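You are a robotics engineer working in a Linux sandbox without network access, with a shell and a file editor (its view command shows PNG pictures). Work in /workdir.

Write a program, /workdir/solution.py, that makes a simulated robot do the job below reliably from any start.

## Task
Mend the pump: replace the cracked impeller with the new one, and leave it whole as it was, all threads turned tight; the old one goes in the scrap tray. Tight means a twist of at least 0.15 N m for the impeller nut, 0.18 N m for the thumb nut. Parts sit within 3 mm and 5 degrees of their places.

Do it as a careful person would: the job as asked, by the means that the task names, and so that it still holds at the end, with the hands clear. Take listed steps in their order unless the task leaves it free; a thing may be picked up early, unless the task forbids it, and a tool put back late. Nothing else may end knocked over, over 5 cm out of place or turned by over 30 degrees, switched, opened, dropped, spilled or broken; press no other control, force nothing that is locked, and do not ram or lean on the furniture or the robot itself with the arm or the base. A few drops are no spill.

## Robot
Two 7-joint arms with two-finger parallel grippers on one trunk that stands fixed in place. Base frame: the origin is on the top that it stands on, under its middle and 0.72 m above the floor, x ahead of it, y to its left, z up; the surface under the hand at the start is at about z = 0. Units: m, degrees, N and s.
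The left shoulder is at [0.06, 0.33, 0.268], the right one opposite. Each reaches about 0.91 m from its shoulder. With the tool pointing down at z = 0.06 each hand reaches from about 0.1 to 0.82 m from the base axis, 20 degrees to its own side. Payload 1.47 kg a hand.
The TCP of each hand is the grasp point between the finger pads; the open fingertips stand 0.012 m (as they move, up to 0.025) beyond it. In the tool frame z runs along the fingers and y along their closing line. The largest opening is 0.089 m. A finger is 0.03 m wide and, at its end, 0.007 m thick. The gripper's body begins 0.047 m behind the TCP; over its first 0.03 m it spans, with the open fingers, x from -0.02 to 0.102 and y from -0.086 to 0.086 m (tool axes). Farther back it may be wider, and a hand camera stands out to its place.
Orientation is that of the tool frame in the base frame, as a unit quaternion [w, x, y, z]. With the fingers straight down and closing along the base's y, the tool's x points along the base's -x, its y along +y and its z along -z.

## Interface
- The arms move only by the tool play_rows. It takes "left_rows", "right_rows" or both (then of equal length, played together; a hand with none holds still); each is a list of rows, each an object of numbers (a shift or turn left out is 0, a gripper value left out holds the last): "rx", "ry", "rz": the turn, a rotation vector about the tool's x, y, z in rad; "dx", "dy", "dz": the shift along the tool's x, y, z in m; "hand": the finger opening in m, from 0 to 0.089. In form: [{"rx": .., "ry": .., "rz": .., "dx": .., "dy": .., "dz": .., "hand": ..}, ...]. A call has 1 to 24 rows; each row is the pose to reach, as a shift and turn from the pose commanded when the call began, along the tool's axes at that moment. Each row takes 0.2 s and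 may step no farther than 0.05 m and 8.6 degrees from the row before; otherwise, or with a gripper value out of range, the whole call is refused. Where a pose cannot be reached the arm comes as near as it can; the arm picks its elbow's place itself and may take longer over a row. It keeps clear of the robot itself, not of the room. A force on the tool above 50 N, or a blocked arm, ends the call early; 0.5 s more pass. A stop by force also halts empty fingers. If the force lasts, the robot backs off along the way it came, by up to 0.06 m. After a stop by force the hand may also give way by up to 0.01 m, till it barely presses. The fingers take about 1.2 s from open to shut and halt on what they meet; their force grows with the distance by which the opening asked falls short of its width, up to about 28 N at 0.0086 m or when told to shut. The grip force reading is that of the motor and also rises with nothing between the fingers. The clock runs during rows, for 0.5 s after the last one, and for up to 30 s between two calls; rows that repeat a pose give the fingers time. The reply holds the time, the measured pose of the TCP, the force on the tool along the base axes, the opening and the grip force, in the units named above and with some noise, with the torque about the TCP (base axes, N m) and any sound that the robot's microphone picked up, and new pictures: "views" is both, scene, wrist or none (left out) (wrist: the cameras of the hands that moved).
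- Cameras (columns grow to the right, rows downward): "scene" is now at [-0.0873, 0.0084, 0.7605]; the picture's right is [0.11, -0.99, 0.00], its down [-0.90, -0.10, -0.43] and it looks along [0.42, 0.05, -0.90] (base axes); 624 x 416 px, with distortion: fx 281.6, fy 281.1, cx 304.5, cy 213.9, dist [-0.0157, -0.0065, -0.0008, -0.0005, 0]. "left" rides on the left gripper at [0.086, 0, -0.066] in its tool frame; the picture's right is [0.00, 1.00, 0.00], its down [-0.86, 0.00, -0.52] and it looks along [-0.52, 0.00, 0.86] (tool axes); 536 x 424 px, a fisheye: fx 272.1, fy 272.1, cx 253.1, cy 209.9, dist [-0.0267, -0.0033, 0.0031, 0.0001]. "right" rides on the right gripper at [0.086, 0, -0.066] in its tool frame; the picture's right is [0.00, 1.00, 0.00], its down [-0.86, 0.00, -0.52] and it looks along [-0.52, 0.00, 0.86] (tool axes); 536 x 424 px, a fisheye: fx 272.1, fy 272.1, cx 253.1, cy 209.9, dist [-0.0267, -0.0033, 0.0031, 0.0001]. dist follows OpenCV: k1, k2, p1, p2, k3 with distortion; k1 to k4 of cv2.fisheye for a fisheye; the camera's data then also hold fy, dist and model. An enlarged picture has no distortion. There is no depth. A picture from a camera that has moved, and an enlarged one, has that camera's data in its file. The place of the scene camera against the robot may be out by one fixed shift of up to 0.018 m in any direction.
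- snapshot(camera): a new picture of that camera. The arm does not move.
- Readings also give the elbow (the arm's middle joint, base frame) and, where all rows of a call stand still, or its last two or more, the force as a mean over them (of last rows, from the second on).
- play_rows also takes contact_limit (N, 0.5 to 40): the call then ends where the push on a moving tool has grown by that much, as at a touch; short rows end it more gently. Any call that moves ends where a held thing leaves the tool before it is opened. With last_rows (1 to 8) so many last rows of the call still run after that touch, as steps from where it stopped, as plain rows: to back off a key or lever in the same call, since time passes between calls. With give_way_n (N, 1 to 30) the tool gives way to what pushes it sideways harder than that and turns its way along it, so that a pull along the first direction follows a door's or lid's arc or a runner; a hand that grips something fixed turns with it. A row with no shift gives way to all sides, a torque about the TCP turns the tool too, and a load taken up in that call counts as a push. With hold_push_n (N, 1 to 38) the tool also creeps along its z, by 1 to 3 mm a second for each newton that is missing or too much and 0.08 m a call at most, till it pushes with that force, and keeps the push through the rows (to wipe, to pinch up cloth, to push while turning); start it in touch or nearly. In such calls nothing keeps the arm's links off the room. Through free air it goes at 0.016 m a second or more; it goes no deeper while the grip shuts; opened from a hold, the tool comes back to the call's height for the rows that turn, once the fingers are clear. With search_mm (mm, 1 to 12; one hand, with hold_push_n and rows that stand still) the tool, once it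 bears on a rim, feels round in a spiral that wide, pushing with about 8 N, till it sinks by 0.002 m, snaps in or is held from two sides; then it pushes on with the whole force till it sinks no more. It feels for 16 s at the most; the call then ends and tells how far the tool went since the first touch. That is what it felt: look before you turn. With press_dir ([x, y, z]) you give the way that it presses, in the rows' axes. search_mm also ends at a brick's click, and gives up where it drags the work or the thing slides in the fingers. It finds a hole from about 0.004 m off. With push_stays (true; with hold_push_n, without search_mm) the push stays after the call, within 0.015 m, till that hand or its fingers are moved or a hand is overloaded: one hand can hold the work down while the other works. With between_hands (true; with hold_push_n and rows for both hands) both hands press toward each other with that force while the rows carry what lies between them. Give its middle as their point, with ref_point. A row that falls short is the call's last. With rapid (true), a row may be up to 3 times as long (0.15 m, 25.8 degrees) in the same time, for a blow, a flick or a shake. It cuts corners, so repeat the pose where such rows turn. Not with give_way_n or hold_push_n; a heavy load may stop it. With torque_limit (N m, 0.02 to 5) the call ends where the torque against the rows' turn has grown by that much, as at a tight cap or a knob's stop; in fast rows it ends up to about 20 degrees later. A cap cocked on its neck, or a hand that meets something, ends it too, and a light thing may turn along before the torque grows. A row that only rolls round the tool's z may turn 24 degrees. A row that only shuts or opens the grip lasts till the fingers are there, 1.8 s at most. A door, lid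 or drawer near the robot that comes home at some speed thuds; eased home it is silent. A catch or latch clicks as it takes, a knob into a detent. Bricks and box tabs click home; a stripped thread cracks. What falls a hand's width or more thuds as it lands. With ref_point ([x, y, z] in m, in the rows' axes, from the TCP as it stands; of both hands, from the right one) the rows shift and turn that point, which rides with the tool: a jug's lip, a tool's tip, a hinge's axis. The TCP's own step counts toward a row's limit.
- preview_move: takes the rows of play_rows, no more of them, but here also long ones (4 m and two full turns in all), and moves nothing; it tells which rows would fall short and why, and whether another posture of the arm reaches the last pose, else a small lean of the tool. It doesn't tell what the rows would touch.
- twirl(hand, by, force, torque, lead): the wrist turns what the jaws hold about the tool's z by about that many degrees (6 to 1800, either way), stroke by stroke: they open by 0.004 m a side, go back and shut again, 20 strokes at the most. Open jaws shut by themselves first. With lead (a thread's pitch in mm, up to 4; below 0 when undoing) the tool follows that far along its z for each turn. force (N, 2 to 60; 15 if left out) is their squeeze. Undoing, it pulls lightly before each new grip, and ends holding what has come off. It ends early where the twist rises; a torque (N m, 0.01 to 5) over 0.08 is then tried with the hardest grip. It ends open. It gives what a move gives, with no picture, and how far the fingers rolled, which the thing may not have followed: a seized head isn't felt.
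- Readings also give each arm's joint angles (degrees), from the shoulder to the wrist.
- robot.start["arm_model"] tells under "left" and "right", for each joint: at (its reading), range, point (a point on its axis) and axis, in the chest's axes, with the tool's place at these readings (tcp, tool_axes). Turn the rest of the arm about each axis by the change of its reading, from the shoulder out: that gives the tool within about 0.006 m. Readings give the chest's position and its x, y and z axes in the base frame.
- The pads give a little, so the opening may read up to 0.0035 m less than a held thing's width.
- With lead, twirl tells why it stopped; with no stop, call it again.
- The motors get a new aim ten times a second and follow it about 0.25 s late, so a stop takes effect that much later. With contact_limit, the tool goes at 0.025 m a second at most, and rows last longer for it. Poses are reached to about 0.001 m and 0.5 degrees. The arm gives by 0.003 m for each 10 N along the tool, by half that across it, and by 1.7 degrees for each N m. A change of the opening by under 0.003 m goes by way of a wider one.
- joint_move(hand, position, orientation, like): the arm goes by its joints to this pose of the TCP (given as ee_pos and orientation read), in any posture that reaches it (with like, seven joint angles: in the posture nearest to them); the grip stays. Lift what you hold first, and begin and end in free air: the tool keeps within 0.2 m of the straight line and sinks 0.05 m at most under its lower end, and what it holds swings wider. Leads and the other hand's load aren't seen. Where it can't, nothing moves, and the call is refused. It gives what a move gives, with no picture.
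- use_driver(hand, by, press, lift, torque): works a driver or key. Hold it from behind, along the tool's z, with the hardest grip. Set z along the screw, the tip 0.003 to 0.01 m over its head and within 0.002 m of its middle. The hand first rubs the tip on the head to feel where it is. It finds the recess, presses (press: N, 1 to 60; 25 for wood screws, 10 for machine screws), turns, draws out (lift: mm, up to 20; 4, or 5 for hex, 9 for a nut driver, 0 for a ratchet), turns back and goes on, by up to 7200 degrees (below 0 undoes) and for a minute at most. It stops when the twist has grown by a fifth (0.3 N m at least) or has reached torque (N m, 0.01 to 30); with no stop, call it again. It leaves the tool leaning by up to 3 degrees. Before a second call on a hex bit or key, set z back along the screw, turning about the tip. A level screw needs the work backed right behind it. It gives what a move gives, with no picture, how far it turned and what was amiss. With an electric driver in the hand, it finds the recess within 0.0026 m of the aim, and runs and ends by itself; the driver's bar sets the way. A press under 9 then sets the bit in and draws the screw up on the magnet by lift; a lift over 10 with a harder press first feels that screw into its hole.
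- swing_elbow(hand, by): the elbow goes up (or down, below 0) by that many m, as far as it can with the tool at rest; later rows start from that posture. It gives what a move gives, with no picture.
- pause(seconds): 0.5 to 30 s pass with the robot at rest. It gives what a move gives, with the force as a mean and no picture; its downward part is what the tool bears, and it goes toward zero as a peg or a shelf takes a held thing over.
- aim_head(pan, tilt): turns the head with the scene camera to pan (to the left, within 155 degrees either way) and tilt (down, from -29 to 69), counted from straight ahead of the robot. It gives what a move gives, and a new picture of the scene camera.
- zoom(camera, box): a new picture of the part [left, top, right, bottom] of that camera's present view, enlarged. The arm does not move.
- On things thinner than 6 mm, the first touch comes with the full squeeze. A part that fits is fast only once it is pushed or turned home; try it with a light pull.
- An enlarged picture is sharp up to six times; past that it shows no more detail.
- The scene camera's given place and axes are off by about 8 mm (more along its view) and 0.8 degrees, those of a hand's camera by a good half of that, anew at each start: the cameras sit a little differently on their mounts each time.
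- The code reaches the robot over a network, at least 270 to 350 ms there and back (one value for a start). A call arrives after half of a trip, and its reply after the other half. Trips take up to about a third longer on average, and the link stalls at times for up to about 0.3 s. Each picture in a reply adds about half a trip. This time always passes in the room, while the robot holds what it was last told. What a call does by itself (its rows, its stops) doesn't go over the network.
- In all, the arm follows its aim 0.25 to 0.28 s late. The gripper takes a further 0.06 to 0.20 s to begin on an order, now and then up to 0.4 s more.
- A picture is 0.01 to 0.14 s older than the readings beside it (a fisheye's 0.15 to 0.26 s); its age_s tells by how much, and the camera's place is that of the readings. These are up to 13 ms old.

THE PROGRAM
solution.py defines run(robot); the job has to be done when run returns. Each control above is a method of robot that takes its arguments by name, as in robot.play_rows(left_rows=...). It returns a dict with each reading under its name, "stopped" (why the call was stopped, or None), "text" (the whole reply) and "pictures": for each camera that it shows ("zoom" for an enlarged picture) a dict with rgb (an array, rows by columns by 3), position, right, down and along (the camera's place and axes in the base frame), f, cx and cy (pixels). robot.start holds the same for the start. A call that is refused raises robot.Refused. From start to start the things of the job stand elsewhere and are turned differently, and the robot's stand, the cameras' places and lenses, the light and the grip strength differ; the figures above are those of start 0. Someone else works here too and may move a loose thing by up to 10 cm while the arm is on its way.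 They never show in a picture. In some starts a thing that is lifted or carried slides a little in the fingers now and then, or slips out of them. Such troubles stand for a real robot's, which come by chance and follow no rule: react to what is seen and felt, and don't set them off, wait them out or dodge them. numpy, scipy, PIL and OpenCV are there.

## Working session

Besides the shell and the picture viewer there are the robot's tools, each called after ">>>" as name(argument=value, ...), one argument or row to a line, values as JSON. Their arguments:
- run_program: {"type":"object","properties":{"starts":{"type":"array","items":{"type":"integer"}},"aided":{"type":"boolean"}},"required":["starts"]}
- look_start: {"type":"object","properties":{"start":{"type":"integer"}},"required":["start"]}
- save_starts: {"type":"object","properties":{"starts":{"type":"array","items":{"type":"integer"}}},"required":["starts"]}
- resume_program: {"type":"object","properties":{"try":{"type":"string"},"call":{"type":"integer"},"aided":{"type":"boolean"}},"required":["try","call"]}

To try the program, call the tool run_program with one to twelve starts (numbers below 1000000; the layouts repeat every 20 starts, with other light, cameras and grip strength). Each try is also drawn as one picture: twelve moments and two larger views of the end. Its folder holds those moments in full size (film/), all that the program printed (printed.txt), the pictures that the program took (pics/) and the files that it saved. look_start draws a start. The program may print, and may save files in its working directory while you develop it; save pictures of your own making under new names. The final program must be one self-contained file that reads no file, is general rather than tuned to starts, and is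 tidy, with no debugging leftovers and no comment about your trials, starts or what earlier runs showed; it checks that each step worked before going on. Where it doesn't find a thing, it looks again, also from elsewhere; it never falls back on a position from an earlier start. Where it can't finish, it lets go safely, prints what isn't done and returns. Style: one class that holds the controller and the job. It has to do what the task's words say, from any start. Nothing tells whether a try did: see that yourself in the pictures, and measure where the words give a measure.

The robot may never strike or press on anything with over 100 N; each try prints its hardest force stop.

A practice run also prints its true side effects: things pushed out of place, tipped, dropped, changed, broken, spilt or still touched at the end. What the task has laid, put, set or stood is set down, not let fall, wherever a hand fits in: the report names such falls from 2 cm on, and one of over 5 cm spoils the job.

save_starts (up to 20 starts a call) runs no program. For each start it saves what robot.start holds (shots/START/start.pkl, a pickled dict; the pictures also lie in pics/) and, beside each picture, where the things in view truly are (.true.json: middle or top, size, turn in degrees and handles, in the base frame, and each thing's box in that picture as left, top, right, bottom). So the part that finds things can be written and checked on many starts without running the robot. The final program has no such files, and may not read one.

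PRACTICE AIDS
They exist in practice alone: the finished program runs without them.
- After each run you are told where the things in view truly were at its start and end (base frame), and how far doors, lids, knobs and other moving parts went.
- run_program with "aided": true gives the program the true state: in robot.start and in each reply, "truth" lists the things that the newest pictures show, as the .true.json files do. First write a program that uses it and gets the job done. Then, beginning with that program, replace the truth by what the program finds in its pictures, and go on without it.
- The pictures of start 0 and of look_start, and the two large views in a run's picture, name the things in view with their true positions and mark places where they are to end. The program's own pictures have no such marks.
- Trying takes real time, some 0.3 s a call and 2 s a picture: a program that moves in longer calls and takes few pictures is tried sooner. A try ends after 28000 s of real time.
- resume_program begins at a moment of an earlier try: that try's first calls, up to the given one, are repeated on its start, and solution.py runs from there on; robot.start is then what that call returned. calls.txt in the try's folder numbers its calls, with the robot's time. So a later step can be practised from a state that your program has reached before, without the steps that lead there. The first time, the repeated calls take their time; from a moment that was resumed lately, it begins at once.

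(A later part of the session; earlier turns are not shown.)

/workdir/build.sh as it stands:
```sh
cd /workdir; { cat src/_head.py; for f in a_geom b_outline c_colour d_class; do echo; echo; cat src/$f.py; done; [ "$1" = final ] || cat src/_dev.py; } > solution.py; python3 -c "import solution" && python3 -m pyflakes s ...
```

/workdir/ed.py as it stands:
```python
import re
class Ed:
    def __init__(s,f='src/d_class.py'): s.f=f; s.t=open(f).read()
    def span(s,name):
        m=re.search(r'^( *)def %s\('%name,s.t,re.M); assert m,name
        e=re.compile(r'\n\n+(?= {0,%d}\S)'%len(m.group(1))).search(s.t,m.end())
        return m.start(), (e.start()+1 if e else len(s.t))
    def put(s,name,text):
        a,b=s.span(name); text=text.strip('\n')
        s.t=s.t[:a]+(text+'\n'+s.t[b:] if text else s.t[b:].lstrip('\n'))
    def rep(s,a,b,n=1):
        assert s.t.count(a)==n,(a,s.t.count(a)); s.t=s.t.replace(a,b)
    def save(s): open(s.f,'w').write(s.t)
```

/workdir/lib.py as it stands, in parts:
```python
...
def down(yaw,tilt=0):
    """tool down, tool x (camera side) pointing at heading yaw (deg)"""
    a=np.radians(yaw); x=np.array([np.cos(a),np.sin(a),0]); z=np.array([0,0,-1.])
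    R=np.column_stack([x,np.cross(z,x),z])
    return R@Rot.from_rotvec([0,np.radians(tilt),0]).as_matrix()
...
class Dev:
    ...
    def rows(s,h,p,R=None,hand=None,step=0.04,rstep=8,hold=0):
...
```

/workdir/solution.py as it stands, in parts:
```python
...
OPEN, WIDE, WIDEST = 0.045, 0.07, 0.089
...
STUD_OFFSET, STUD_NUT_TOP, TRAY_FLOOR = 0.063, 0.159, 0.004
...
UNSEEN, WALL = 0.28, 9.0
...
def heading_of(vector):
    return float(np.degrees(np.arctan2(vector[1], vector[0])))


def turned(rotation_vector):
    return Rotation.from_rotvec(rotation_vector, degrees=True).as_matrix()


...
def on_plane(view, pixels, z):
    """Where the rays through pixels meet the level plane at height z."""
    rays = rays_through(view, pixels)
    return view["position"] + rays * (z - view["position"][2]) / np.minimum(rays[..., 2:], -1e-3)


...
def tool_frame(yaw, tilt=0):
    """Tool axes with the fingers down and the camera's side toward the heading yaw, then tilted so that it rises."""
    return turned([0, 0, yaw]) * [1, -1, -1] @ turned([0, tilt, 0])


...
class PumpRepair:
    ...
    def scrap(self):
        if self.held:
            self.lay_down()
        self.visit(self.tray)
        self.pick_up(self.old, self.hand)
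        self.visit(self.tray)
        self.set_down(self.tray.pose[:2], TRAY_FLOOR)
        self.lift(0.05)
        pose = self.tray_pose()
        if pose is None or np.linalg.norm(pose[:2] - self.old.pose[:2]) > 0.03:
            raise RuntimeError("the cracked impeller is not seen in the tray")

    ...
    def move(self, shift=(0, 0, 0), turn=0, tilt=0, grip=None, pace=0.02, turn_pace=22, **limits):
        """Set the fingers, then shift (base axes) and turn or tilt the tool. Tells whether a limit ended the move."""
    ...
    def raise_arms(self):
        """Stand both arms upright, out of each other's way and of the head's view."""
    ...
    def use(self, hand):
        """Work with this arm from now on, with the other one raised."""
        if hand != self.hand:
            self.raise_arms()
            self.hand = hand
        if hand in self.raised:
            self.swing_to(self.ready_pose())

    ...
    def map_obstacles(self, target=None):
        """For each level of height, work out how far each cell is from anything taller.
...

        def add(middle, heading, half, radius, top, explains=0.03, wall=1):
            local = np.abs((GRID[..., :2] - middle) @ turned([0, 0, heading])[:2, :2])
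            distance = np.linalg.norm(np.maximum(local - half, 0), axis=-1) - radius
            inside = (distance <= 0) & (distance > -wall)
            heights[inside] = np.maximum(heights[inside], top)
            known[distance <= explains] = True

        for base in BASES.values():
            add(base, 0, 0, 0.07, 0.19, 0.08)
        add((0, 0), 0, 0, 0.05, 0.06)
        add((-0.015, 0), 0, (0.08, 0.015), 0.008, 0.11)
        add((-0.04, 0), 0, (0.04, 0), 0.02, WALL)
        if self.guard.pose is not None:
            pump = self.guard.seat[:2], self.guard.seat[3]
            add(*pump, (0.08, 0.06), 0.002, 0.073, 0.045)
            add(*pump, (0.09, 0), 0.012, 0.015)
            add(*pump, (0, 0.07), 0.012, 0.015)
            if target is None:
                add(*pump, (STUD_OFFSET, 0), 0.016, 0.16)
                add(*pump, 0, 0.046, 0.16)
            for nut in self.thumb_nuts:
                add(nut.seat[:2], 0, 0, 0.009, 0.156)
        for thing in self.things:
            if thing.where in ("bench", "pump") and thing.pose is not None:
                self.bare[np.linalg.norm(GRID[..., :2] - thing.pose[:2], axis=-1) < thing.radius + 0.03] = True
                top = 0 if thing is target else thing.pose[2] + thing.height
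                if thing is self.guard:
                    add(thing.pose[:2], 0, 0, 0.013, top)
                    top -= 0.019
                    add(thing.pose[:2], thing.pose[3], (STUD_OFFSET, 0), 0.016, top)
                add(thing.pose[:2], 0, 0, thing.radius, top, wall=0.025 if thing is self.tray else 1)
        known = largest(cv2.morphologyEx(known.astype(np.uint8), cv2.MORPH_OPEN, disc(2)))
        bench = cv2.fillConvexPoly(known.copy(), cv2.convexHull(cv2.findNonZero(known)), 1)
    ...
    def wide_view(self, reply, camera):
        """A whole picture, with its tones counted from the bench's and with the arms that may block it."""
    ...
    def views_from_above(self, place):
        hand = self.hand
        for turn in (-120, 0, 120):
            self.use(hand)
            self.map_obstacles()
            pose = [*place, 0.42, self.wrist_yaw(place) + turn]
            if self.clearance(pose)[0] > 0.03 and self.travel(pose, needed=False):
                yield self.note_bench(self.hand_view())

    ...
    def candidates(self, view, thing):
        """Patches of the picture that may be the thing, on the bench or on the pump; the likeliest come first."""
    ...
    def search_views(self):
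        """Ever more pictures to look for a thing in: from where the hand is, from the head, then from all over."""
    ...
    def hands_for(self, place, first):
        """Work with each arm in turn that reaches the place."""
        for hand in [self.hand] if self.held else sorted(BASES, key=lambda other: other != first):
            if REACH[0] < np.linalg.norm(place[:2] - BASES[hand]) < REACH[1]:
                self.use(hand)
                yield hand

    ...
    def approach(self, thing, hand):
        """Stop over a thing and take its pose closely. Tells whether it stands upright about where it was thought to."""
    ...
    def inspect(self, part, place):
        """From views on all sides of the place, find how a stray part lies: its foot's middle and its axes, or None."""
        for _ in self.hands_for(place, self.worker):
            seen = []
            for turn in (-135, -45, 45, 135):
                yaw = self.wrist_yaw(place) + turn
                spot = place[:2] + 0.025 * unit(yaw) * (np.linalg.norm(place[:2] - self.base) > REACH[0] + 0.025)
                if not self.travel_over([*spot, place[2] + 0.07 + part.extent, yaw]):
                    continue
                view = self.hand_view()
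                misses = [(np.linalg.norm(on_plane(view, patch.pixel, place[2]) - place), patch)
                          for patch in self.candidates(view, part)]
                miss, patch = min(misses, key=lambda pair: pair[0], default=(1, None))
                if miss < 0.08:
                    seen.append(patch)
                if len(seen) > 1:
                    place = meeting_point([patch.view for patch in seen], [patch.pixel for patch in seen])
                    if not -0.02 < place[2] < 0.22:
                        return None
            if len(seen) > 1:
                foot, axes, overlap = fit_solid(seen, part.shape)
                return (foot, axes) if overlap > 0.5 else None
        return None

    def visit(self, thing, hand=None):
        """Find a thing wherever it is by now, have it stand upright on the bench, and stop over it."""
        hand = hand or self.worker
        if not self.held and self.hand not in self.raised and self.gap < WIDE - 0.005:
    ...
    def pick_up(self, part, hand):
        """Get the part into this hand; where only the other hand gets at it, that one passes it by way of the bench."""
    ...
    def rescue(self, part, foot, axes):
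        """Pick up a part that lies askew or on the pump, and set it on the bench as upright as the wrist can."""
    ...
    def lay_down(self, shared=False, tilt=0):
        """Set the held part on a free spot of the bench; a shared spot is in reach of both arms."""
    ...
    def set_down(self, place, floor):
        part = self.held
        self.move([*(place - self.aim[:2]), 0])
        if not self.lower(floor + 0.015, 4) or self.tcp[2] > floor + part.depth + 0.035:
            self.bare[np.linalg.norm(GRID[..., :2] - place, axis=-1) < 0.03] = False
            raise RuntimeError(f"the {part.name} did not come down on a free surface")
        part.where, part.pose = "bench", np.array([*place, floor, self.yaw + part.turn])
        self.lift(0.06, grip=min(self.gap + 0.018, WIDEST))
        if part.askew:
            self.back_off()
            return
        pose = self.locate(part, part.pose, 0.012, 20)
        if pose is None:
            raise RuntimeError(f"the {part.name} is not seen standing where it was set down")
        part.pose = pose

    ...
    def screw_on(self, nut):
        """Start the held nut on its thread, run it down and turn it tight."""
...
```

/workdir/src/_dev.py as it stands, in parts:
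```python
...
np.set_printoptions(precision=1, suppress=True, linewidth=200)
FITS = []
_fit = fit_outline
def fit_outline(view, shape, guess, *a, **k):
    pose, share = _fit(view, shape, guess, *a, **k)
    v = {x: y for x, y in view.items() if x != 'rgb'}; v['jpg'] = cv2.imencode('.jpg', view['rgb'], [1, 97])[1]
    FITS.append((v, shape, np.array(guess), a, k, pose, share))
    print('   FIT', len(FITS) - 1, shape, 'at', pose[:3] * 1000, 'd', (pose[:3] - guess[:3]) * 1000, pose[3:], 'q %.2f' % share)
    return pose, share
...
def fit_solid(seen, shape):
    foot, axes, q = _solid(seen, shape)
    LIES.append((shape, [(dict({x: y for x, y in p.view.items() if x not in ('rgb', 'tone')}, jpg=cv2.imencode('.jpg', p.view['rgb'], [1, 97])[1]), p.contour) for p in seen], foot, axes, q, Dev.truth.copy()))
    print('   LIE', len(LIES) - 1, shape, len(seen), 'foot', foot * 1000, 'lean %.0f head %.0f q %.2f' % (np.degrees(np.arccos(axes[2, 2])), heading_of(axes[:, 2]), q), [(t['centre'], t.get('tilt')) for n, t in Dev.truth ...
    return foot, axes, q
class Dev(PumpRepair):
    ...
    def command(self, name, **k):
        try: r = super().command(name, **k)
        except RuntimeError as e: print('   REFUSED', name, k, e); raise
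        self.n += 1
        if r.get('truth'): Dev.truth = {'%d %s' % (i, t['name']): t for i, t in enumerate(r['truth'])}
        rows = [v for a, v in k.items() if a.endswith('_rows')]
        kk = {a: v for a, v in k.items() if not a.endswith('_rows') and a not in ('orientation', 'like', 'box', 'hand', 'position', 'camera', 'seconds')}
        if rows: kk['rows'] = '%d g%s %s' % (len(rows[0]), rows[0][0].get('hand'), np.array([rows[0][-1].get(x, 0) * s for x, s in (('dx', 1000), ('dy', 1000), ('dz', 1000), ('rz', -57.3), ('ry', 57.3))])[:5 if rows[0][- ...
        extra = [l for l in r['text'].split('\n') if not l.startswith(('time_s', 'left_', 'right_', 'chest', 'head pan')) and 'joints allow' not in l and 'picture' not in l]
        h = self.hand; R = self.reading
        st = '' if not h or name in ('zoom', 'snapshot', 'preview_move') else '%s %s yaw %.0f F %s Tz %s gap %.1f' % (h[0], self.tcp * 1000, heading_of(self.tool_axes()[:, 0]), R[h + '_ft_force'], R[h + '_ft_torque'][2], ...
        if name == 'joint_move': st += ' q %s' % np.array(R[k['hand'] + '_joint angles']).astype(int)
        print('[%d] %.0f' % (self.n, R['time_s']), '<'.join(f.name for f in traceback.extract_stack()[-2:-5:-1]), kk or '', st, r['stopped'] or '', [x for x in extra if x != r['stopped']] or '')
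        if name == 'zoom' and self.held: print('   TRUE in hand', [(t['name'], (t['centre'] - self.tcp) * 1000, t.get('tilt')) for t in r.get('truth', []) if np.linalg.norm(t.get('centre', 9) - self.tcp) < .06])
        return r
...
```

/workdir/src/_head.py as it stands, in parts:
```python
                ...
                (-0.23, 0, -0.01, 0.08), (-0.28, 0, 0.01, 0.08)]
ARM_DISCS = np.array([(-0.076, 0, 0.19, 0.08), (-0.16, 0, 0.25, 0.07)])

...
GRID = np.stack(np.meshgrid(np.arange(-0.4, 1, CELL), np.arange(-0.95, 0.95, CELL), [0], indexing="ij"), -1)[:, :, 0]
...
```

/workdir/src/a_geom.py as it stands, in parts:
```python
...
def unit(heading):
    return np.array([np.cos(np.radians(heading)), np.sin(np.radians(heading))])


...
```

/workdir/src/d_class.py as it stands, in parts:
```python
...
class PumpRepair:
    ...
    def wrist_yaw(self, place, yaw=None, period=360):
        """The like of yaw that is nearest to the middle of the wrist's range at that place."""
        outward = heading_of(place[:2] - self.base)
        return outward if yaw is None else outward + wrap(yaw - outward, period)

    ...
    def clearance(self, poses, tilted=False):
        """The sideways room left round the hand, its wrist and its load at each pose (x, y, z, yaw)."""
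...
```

```bash
cd /workdir && cat > e2.py <<'EOF'
from ed import Ed
e=Ed()
e.put('visit','''
    def find(self, thing):
        """Search for a thing that is not where it was: its foot's middle and its axes."""
        tried = []
        for patch in (patch for view in self.search_views() for patch in self.candidates(view, thing)):
            if thing is self.tray:
                return patch.place * [1, 1, 0], np.eye(3)
            if all(np.linalg.norm(patch.place - place) > 0.025 for place in tried):
                tried.append(patch.place)
                lie = self.inspect(thing, patch.place)
                if lie:
                    return lie
        raise RuntimeError(f"the {thing.name} is not found")

    def visit(self, thing, hand=None):
        """Find a thing wherever it is by now, have it stand upright on the bench, and stop over it."""
        for _ in range(4):
            if self.approach(thing, hand or self.worker):
                return
            foot, axes = self.find(thing)
            if axes[2, 2] > 0.9 and foot[2] < 0.015:
                in_tray = self.tray.where == "bench" and np.linalg.norm(foot[:2] - self.tray.pose[:2]) < 0.05
                thing.where, thing.pose = "bench", np.array([*foot[:2], TRAY_FLOOR * in_tray, heading_of(axes[:, 0])])
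            if self.approach(thing, hand or self.worker):
                return
            if thing is not self.tray:
                self.rescue(thing, foot, axes)
        raise RuntimeError(f"the {thing.name} does not stand where a hand can get at it")
''')
e.put('way_up','')
e.rep('''                foot, axes, overlap = fit_solid(seen, part.shape)
''','''                foot, axes, overlap = fit_solid(seen, part.shape)
                if part.shape == "thumb nut" and abs(axes[2, 2]) > 0.9:
                    # Its outline is the same either way up, but it stands lower upside down.
                    middle = foot + 0.012 * axes[:, 2]
                    axes = turned([0, 180 * (middle[2] < 0.0095 and self.hand in self.mounts), 0])
                    foot = middle - 0.012 * axes[:, 2]
''')
e.rep('''                self.use(hand)
                yield hand
''','''                self.use(hand)
                if not self.held and self.gap < WIDE - 0.005:
                    self.move(grip=WIDE)
                yield hand
''')
e.rep('"""Work with each arm in turn that reaches the place."""','"""Work with each arm in turn that reaches the place, with empty fingers out of its camera\'s way."""')
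e.rep('''        part.where, part.pose = "bench", np.array([*place, floor, self.yaw + part.turn])
''','''        part.where, part.pose = "lost" if part.askew else "bench", np.array([*place, floor, self.yaw + part.turn])
''')
e.rep('< thing.radius + 0.03] = True','< thing.radius + 0.015] = True')
e.rep('def add(middle, heading, half, radius, top, explains=0.03, wall=1):','def add(middle, heading, half, radius, top, explains=0.0, wall=1):')
e.rep('add((0, 0), 0, 0, 0.05, 0.06)','add((0, 0), 0, 0, 0.05, 0.06, 0.03)')
e.rep('(0.08, 0.015), 0.008, 0.11)','(0.08, 0.015), 0.008, 0.11, 0.03)')
e.rep('(0.04, 0), 0.02, WALL)','(0.04, 0), 0.02, WALL, 0.03)')
e.rep('''        if self.held:
            self.lay_down()
        self.raise_arms()''','''        if self.held:
            self.lay_down()
        self.raise_arms()''')
e.save()
d=Ed('src/_dev.py')
d.rep("        self.n += 1\n","        self.n += 1\n        if self.reading['time_s'] > CAP: raise ValueError('time cap')\n")
d.rep("FITS = []","FITS = []; CAP = 1600")
d.save()
EOF
python3 e2.py && bash build.sh && cat > stub.py <<'EOF'
import pickle, numpy as np, cv2, time, sys
import solution as S
from scipy.spatial.transform import Rotation as R
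class Stub:
    class Refused(Exception): pass
    def __init__(s):
        s.start=pickle.load(open('shots/0/start.pkl','rb')); s.r=dict(s.start); s.r['text']=''; s.floor=.027; s.w=.025
    def set(s,h,p,A): s.r[h+'_ee_pos']=list(p); s.r[h+'_orientation']=list(np.roll(R.from_matrix(A).as_quat(),1))
    def joint_move(s,hand,position,orientation,like): s.r[hand+'_ee_pos']=position; s.r[hand+'_orientation']=orientation; s.r['stopped']=None; return dict(s.r)
    def pause(s,**k): return dict(s.r,stopped=None)
    def preview_move(s,**k): return dict(text='every row is in reach',stopped=None)
    def play_rows(s,left_rows=None,right_rows=None,**k):
        h='left' if left_rows else 'right'; rows=left_rows or right_rows; assert len(rows)<=24,len(rows)
        p=np.array(s.r[h+'_ee_pos']); A=R.from_quat(np.roll(s.r[h+'_orientation'],-1)).as_matrix(); s.r['stopped']=None
        for r in rows:
            if 'hand' in r: assert 0<=r['hand']<=.089; s.r[h+'_finger_gap']=max(r['hand'],s.w)
        r=rows[-1]; q=p+A@[r.get(x,0) for x in('dx','dy','dz')]
        if q[2]<s.floor and 'contact_limit' in k: q[2]=s.floor; s.r['stopped']='touch'
        if k.get('torque_limit',0)>.2: s.r['stopped']='torque measured'
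        s.set(h,q,A@R.from_rotvec([r.get(x,0) for x in('rx','ry','rz')]).as_matrix()); return dict(s.r)
def load(f,cls=None):
    rb=Stub(); P=(cls or S.Dev)(rb); st=pickle.load(open(f,'rb'))
    for k in ('hand','worker','helper','raised','aim','yaw','mounts','bare'): setattr(P,k,st[k])
    for a,b in zip(P.things,st['things']): a.where,a.pose,a.seat=b.where,b.pose,b.seat; a.turn=getattr(b,'turn',0); a.stroke=getattr(b,'stroke',None)
    rb.set(P.hand,P.aim,S.tool_frame(P.yaw)); P.reading.update(rb.r); return P
def mapimg(P):
    h=sum((r==0)*1. for r in P.room); return cv2.applyColorMap((h/h.max()*255).astype(np.uint8)[::-1,::-1],2)
if __name__=='__main__':
    P=load('runs/014_start0/state_313.pkl'); P.cap_nut.where='lost'; t=time.time()
    P.map_obstacles(); print('map',time.time()-t); cv2.imwrite('pics/map.png',mapimg(P))
    P.rescue(P.cap_nut,np.array([.259,-.094,.0125]),S.turned([-90,0,0])); print(time.time()-t)
    P.cap_nut.where='bench'; P.locate=lambda p,g,*a: np.array(g,float); P.cap_nut.stroke=[-74,226]; P.on_thread=lambda r: True
    P.pick_up(P.cap_nut,P.worker); P.robot.floor=.144; P.screw_on(P.cap_nut)
    F = pickle.load(open('runs/014_start3/fits.pkl','rb'))
    for i in (3,4,14,23,26,29):
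        v,shape,guess,a,k,pose,share=F[i]; v['rgb']=cv2.imdecode(v['jpg'],1); S.fit_outline(v,shape,guess,*a)
    import json
    from PIL import Image
    seen={}
    for n in ('378','406','413','421'):
        c=json.load(open(f'runs/014_start0/pics/{n}_right.json')); c['rgb']=np.array(Image.open(f'runs/014_start0/pics/{n}_right.png').convert('RGB')); c['position']=np.array(c['position'])
        P.reading['right_elbow']=[.06,-.33,.55]; P.reading['left_elbow']=[.06,.33,.55]
        v=P.wide_view({'pictures':{'right':c}},'right'); P.cap_nut.pose=np.array([.25,-.08,0,0])
        for p in P.things[:-1]:
            cs=P.candidates(v,p)
            if cs: seen.setdefault(p.name,(p,[]))[1].append(cs[0])
    for p,s in seen.values():
        if len(s)>1: t=time.time(); print(p.name,p.pose*1000); S.fit_solid(s,p.shape); print(time.time()-t)
    c=json.load(open('runs/014_start0/pics/390_scene.json')); v=dict(c); v['position']=np.array(c['position']); v['axes']=np.column_stack([c['right'],c['down'],c['along']])
    print(1000*(S.on_plane(v,[(251.7,57.5),(355.8,139.2)],.265)-S.on_plane(v,[(230,143.3),(310,221.7)],0)))
EOF
python3 stub.py | sed -E 's/ F \[.*//; s/ +/ /g' | cut -c1-150
```

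```text
1369 solution.py
map 0.1491527557373047
[1] 0 joint_move<swing_to<travel r [220.5 49.7 199.5] yaw 87
[2] 0 joint_move<swing_to<travel r [258.3 -89. 199.5] yaw 84
[3] 0 joint_move<swing_to<travel r [258.3 -89. 89.5] yaw 84
[4] 0 move<grasp<rescue {'rows': '1 g0.044 [ 0. 0. 0. -0.]'} r [258.3 -89. 89.5] yaw 84
[5] 0 move<lift<lower {'contact_limit': 5, 'rows': '13 gNone [ 0. 0. 61. -0.]'} r [258.3 -89. 28.5] yaw 84
[6] 0 move<grasp<rescue {'rows': '1 g0 [ 0. 0. 0. -0.]'} r [258.3 -89. 28.5] yaw 84
[7] 0 move<lift<draw_out {'contact_limit': 14, 'rows': '6 gNone [ 0. 0. -30. -0.]'} r [258.3 -89. 58.5] yaw 84
[8] 0 move<lift<back_off {'rows': '2 gNone [ 0. 0. -20. -0.]'} r [258.3 -89. 78.5] yaw 84Traceback (most recent call last):
  File "/workdir/stub.py", line 31, in <module>
    P.rescue(P.cap_nut,np.array([.259,-.094,.0125]),S.turned([-90,0,0])); print(time.time()-t)
    ~~~~~~~~^^^^^^^^^^^^^^^^^^^^^^^^^^^^^^^^^^^^^^^^^^^^^^^^^^^^^^^^^^^^
  File "/workdir/solution.py", line 1138, in rescue
    self.lay_down(self.hand != self.worker, min(lean, MOST_TILT) * righting)
    ~~~~~~~~~~~~~^^^^^^^^^^^^^^^^^^^^^^^^^^^^^^^^^^^^^^^^^^^^^^^^^^^^^^^^^^^
  File "/workdir/solution.py", line 1157, in lay_down
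    raise RuntimeError("there is no free spot on the bench")
RuntimeError: there is no free spot on the bench
```

View /workdir/pics/map.png

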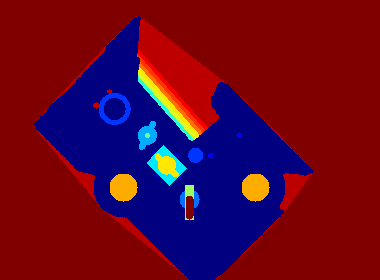

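```bash
cd /workdir && cat > e3.py <<'EOF'
from ed import Ed
e=Ed()
e.rep('0.2 * tilted','0.14 * tilted')
e.rep('''                add(thing.pose[:2], 0, 0, thing.radius, top, wall=0.025 if thing is self.tray else 1)
''','''                add(thing.pose[:2], 0, 0, thing.radius, top, *((0.04, 0.025) if thing is self.tray else ()))
''')
e.rep('''        places = places[(places[:, 0] > 0.15) & (own > 0.27) & (own < 0.6) & (other > 0.27)
                        & (other < (0.62 if shared else 2))]
''','''        places = places[(places[:, 0] > (0 if tilt else 0.15)) & (own > (0.23 if tilt else 0.27)) & (own < 0.6)
                        & (other > 0.27) & (other < (0.62 if shared else 2))]
''')
e.rep('range(90 if tilt else 0, 151, 15)','range(75 if tilt else 0, 151, 15)')
e.save()
EOF
python3 e3.py && bash build.sh && python3 stub.py | sed -E 's/ F \[.*//; s/ +/ /g' | cut -c1-150 | tail -n +9
```

```text
1369 solution.py
[8] 0 move<lift<back_off {'rows': '2 gNone [ 0. 0. -20. -0.]'} r [258.3 -89. 78.5] yaw 84Traceback (most recent call last):
  File "/workdir/stub.py", line 31, in <module>
    P.rescue(P.cap_nut,np.array([.259,-.094,.0125]),S.turned([-90,0,0])); print(time.time()-t)
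    ~~~~~~~~^^^^^^^^^^^^^^^^^^^^^^^^^^^^^^^^^^^^^^^^^^^^^^^^^^^^^^^^^^^^
  File "/workdir/solution.py", line 1138, in rescue
    self.lay_down(self.hand != self.worker, min(lean, MOST_TILT) * righting)
    ~~~~~~~~~~~~~^^^^^^^^^^^^^^^^^^^^^^^^^^^^^^^^^^^^^^^^^^^^^^^^^^^^^^^^^^^
  File "/workdir/solution.py", line 1157, in lay_down
    raise RuntimeError("there is no free spot on the bench")
RuntimeError: there is no free spot on the bench
```

```bash
cd /workdir && cat > t6.py <<'EOF'
from stub import *
import sys
for f in sys.argv[1:]:
    P=load(f); P.cap_nut.where='hand'; P.cap_nut.askew=True; P.map_obstacles()
    places = S.GRID[::4, ::4, :2].reshape(-1, 2); own=np.linalg.norm(places-P.base,axis=1); places=places[(own>.22)&(own<.65)]
    poses=np.array([[*p,.096,P.wrist_yaw(p)+t,t] for p in places for t in range(-165,166,15) if abs(t)>=60])
    w=np.linalg.norm(poses[:,:2]-S.WRIST_ABOVE*S.unit(poses[:,3]).T-P.base,axis=1)
    r=P.clearance(poses[:,:4],True)
    for i in np.argsort(-r)[:6]: print(poses[i,:2]*1000,poses[i,3:],'wrist %.2f room %.3f'%(w[i],r[i]))
    for d in S.TILTED_DISCS:
        T=S.TILTED_DISCS; S.TILTED_DISCS=[d]; print(d,P.clearance([.16,-.12,.096,160],True)*1000); S.TILTED_DISCS=T
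print(P.levels*1000)
EOF
python3 t6.py runs/014_start0/state_313.pkl
```

```text
[-100.  150.] [ 48.4 -60. ] wrist 0.44 room 0.034
[-80. 170.] [ 45.6 -60. ] wrist 0.45 room 0.030
[-60. 170.] [ 43.5 -60. ] wrist 0.45 room 0.022
[-120.  130.] [ 51.4 -60. ] wrist 0.43 room 0.021
[-100. -150.] [191.6  60. ] wrist 0.24 room 0.021
[-100.  170.] [ 47.7 -60. ] wrist 0.45 room 0.020
(0.015, 0, -0.1, 0.04) [21.]
(-0.05, 0, -0.1, 0.065) [-47.]
(-0.11, 0, -0.1, 0.055) [1.]
(-0.17, 0, -0.04, 0.055) [29.]
(-0.23, 0, -0.01, 0.08) [-18.1]
(-0.28, 0, 0.01, 0.08) [-9.]
[   0.   15.   19.   30.   60.   68.   73.   80.   87.  110.  120.  160.  190.  200.  240.  280.  280. 9000.]
```

```bash
cd /workdir && cat > e4.py <<'EOF'
from ed import Ed
h=Ed('src/_head.py')
a=h.t.index('TILTED_DISCS'); b=h.t.index('ARM_DISCS')
h.t=h.t[:a]+'''TILTED_DISCS = [(0.01, 0, -0.1, 0.035), (-0.045, 0.025, -0.1, 0.032), (-0.045, -0.025, -0.1, 0.032),
                (-0.1, 0, -0.08, 0.045), (-0.16, 0, -0.06, 0.048), (-0.21, 0, -0.04, 0.05), (-0.25, 0, -0.03, 0.05),
                (-0.24, 0, 0.01, 0.08)]
'''+h.t[b:]
h.save()
EOF
python3 e4.py; bash build.sh; sed -i 's/places=places\[(own>.22)/places=places[(places[:,0]>.05)\&(own>.22)/; s/\[:6\]/[:12]/' t6.py; python3 t6.py runs/014_start0/state_313.pkl runs/014_start3/state_308.pkl | grep wrist
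```

```text
1370 solution.py
[120. -90.] [ 16. -60.] wrist 0.25 room 0.024
[ 100. -110.] [  4.7 -75. ] wrist 0.29 room 0.023
[140. -90.] [ 11.6 -60. ] wrist 0.25 room 0.021
[  80. -110.] [  9.8 -75. ] wrist 0.29 room 0.020
[220. 290.] [225.5 150. ] wrist 0.86 room 0.016
[ 140. -110.] [ 10. -60.] wrist 0.24 room 0.015
[  60. -110.] [ 15. -75.] wrist 0.28 room 0.015
[220. 290.] [240.5 165. ] wrist 0.88 room 0.014
[200. 290.] [212.3 135. ] wrist 0.83 room 0.014
[ 120. -110.] [ -0.3 -75. ] wrist 0.29 room 0.014
[ 100. -110.] [139.7  60. ] wrist 0.24 room 0.013
[ 100. -110.] [ 19.7 -60. ] wrist 0.24 room 0.012
[460. 170.] [ -68.7 -120. ] wrist 0.79 room 0.030
[220. 290.] [225.5 150. ] wrist 0.86 room 0.029
[460. 170.] [ -83.7 -135. ] wrist 0.83 room 0.027
[460. 170.] [ -98.7 -150. ] wrist 0.86 room 0.027
[240. 290.] [223.8 150. ] wrist 0.87 room 0.026
[440. 190.] [ -81.2 -135. ] wrist 0.84 room 0.026
[240. 290.] [238.8 165. ] wrist 0.89 room 0.025
[460. 170.] [-113.7 -165. ] wrist 0.88 room 0.025
[440. 190.] [ -96.2 -150. ] wrist 0.87 room 0.024
[440. 170.] [ -97.2 -150. ] wrist 0.85 room 0.022
[440. 170.] [ -82.2 -135. ] wrist 0.82 room 0.022
[ 220. -150.] [108.4  60. ] wrist 0.24 room 0.022
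```

```bash
cd /workdir && ls && wc -l src/*.py solution.py && cat build.sh
```

```text
__pycache__
build.sh
cal13.pkl
corr3.npy
dev1.py
e1.py
e2.py
e3.py
e4.py
ed.py
lg.sh
lib.py
mont.py
pics
runs
shots
show.py
solution.py
src
src_v1
start0
stub.py
t1.py
t2.py
t3.py
t4.py
t5.py
t6.py
vt.py
    55 src/_dev.py
    51 src/_head.py
    67 src/a_geom.py
   169 src/b_outline.py
    66 src/c_colour.py
   954 src/d_class.py
  1370 solution.py
  2732 total
cd /workdir; { cat src/_head.py; for f in a_geom b_outline c_colour d_class; do echo; echo; cat src/$f.py; done; [ "$1" = final ] || cat src/_dev.py; } > solution.py; python3 -c "import solution" && python3 -m pyflakes solution.py 2>/dev/null; wc -l solution.py
```

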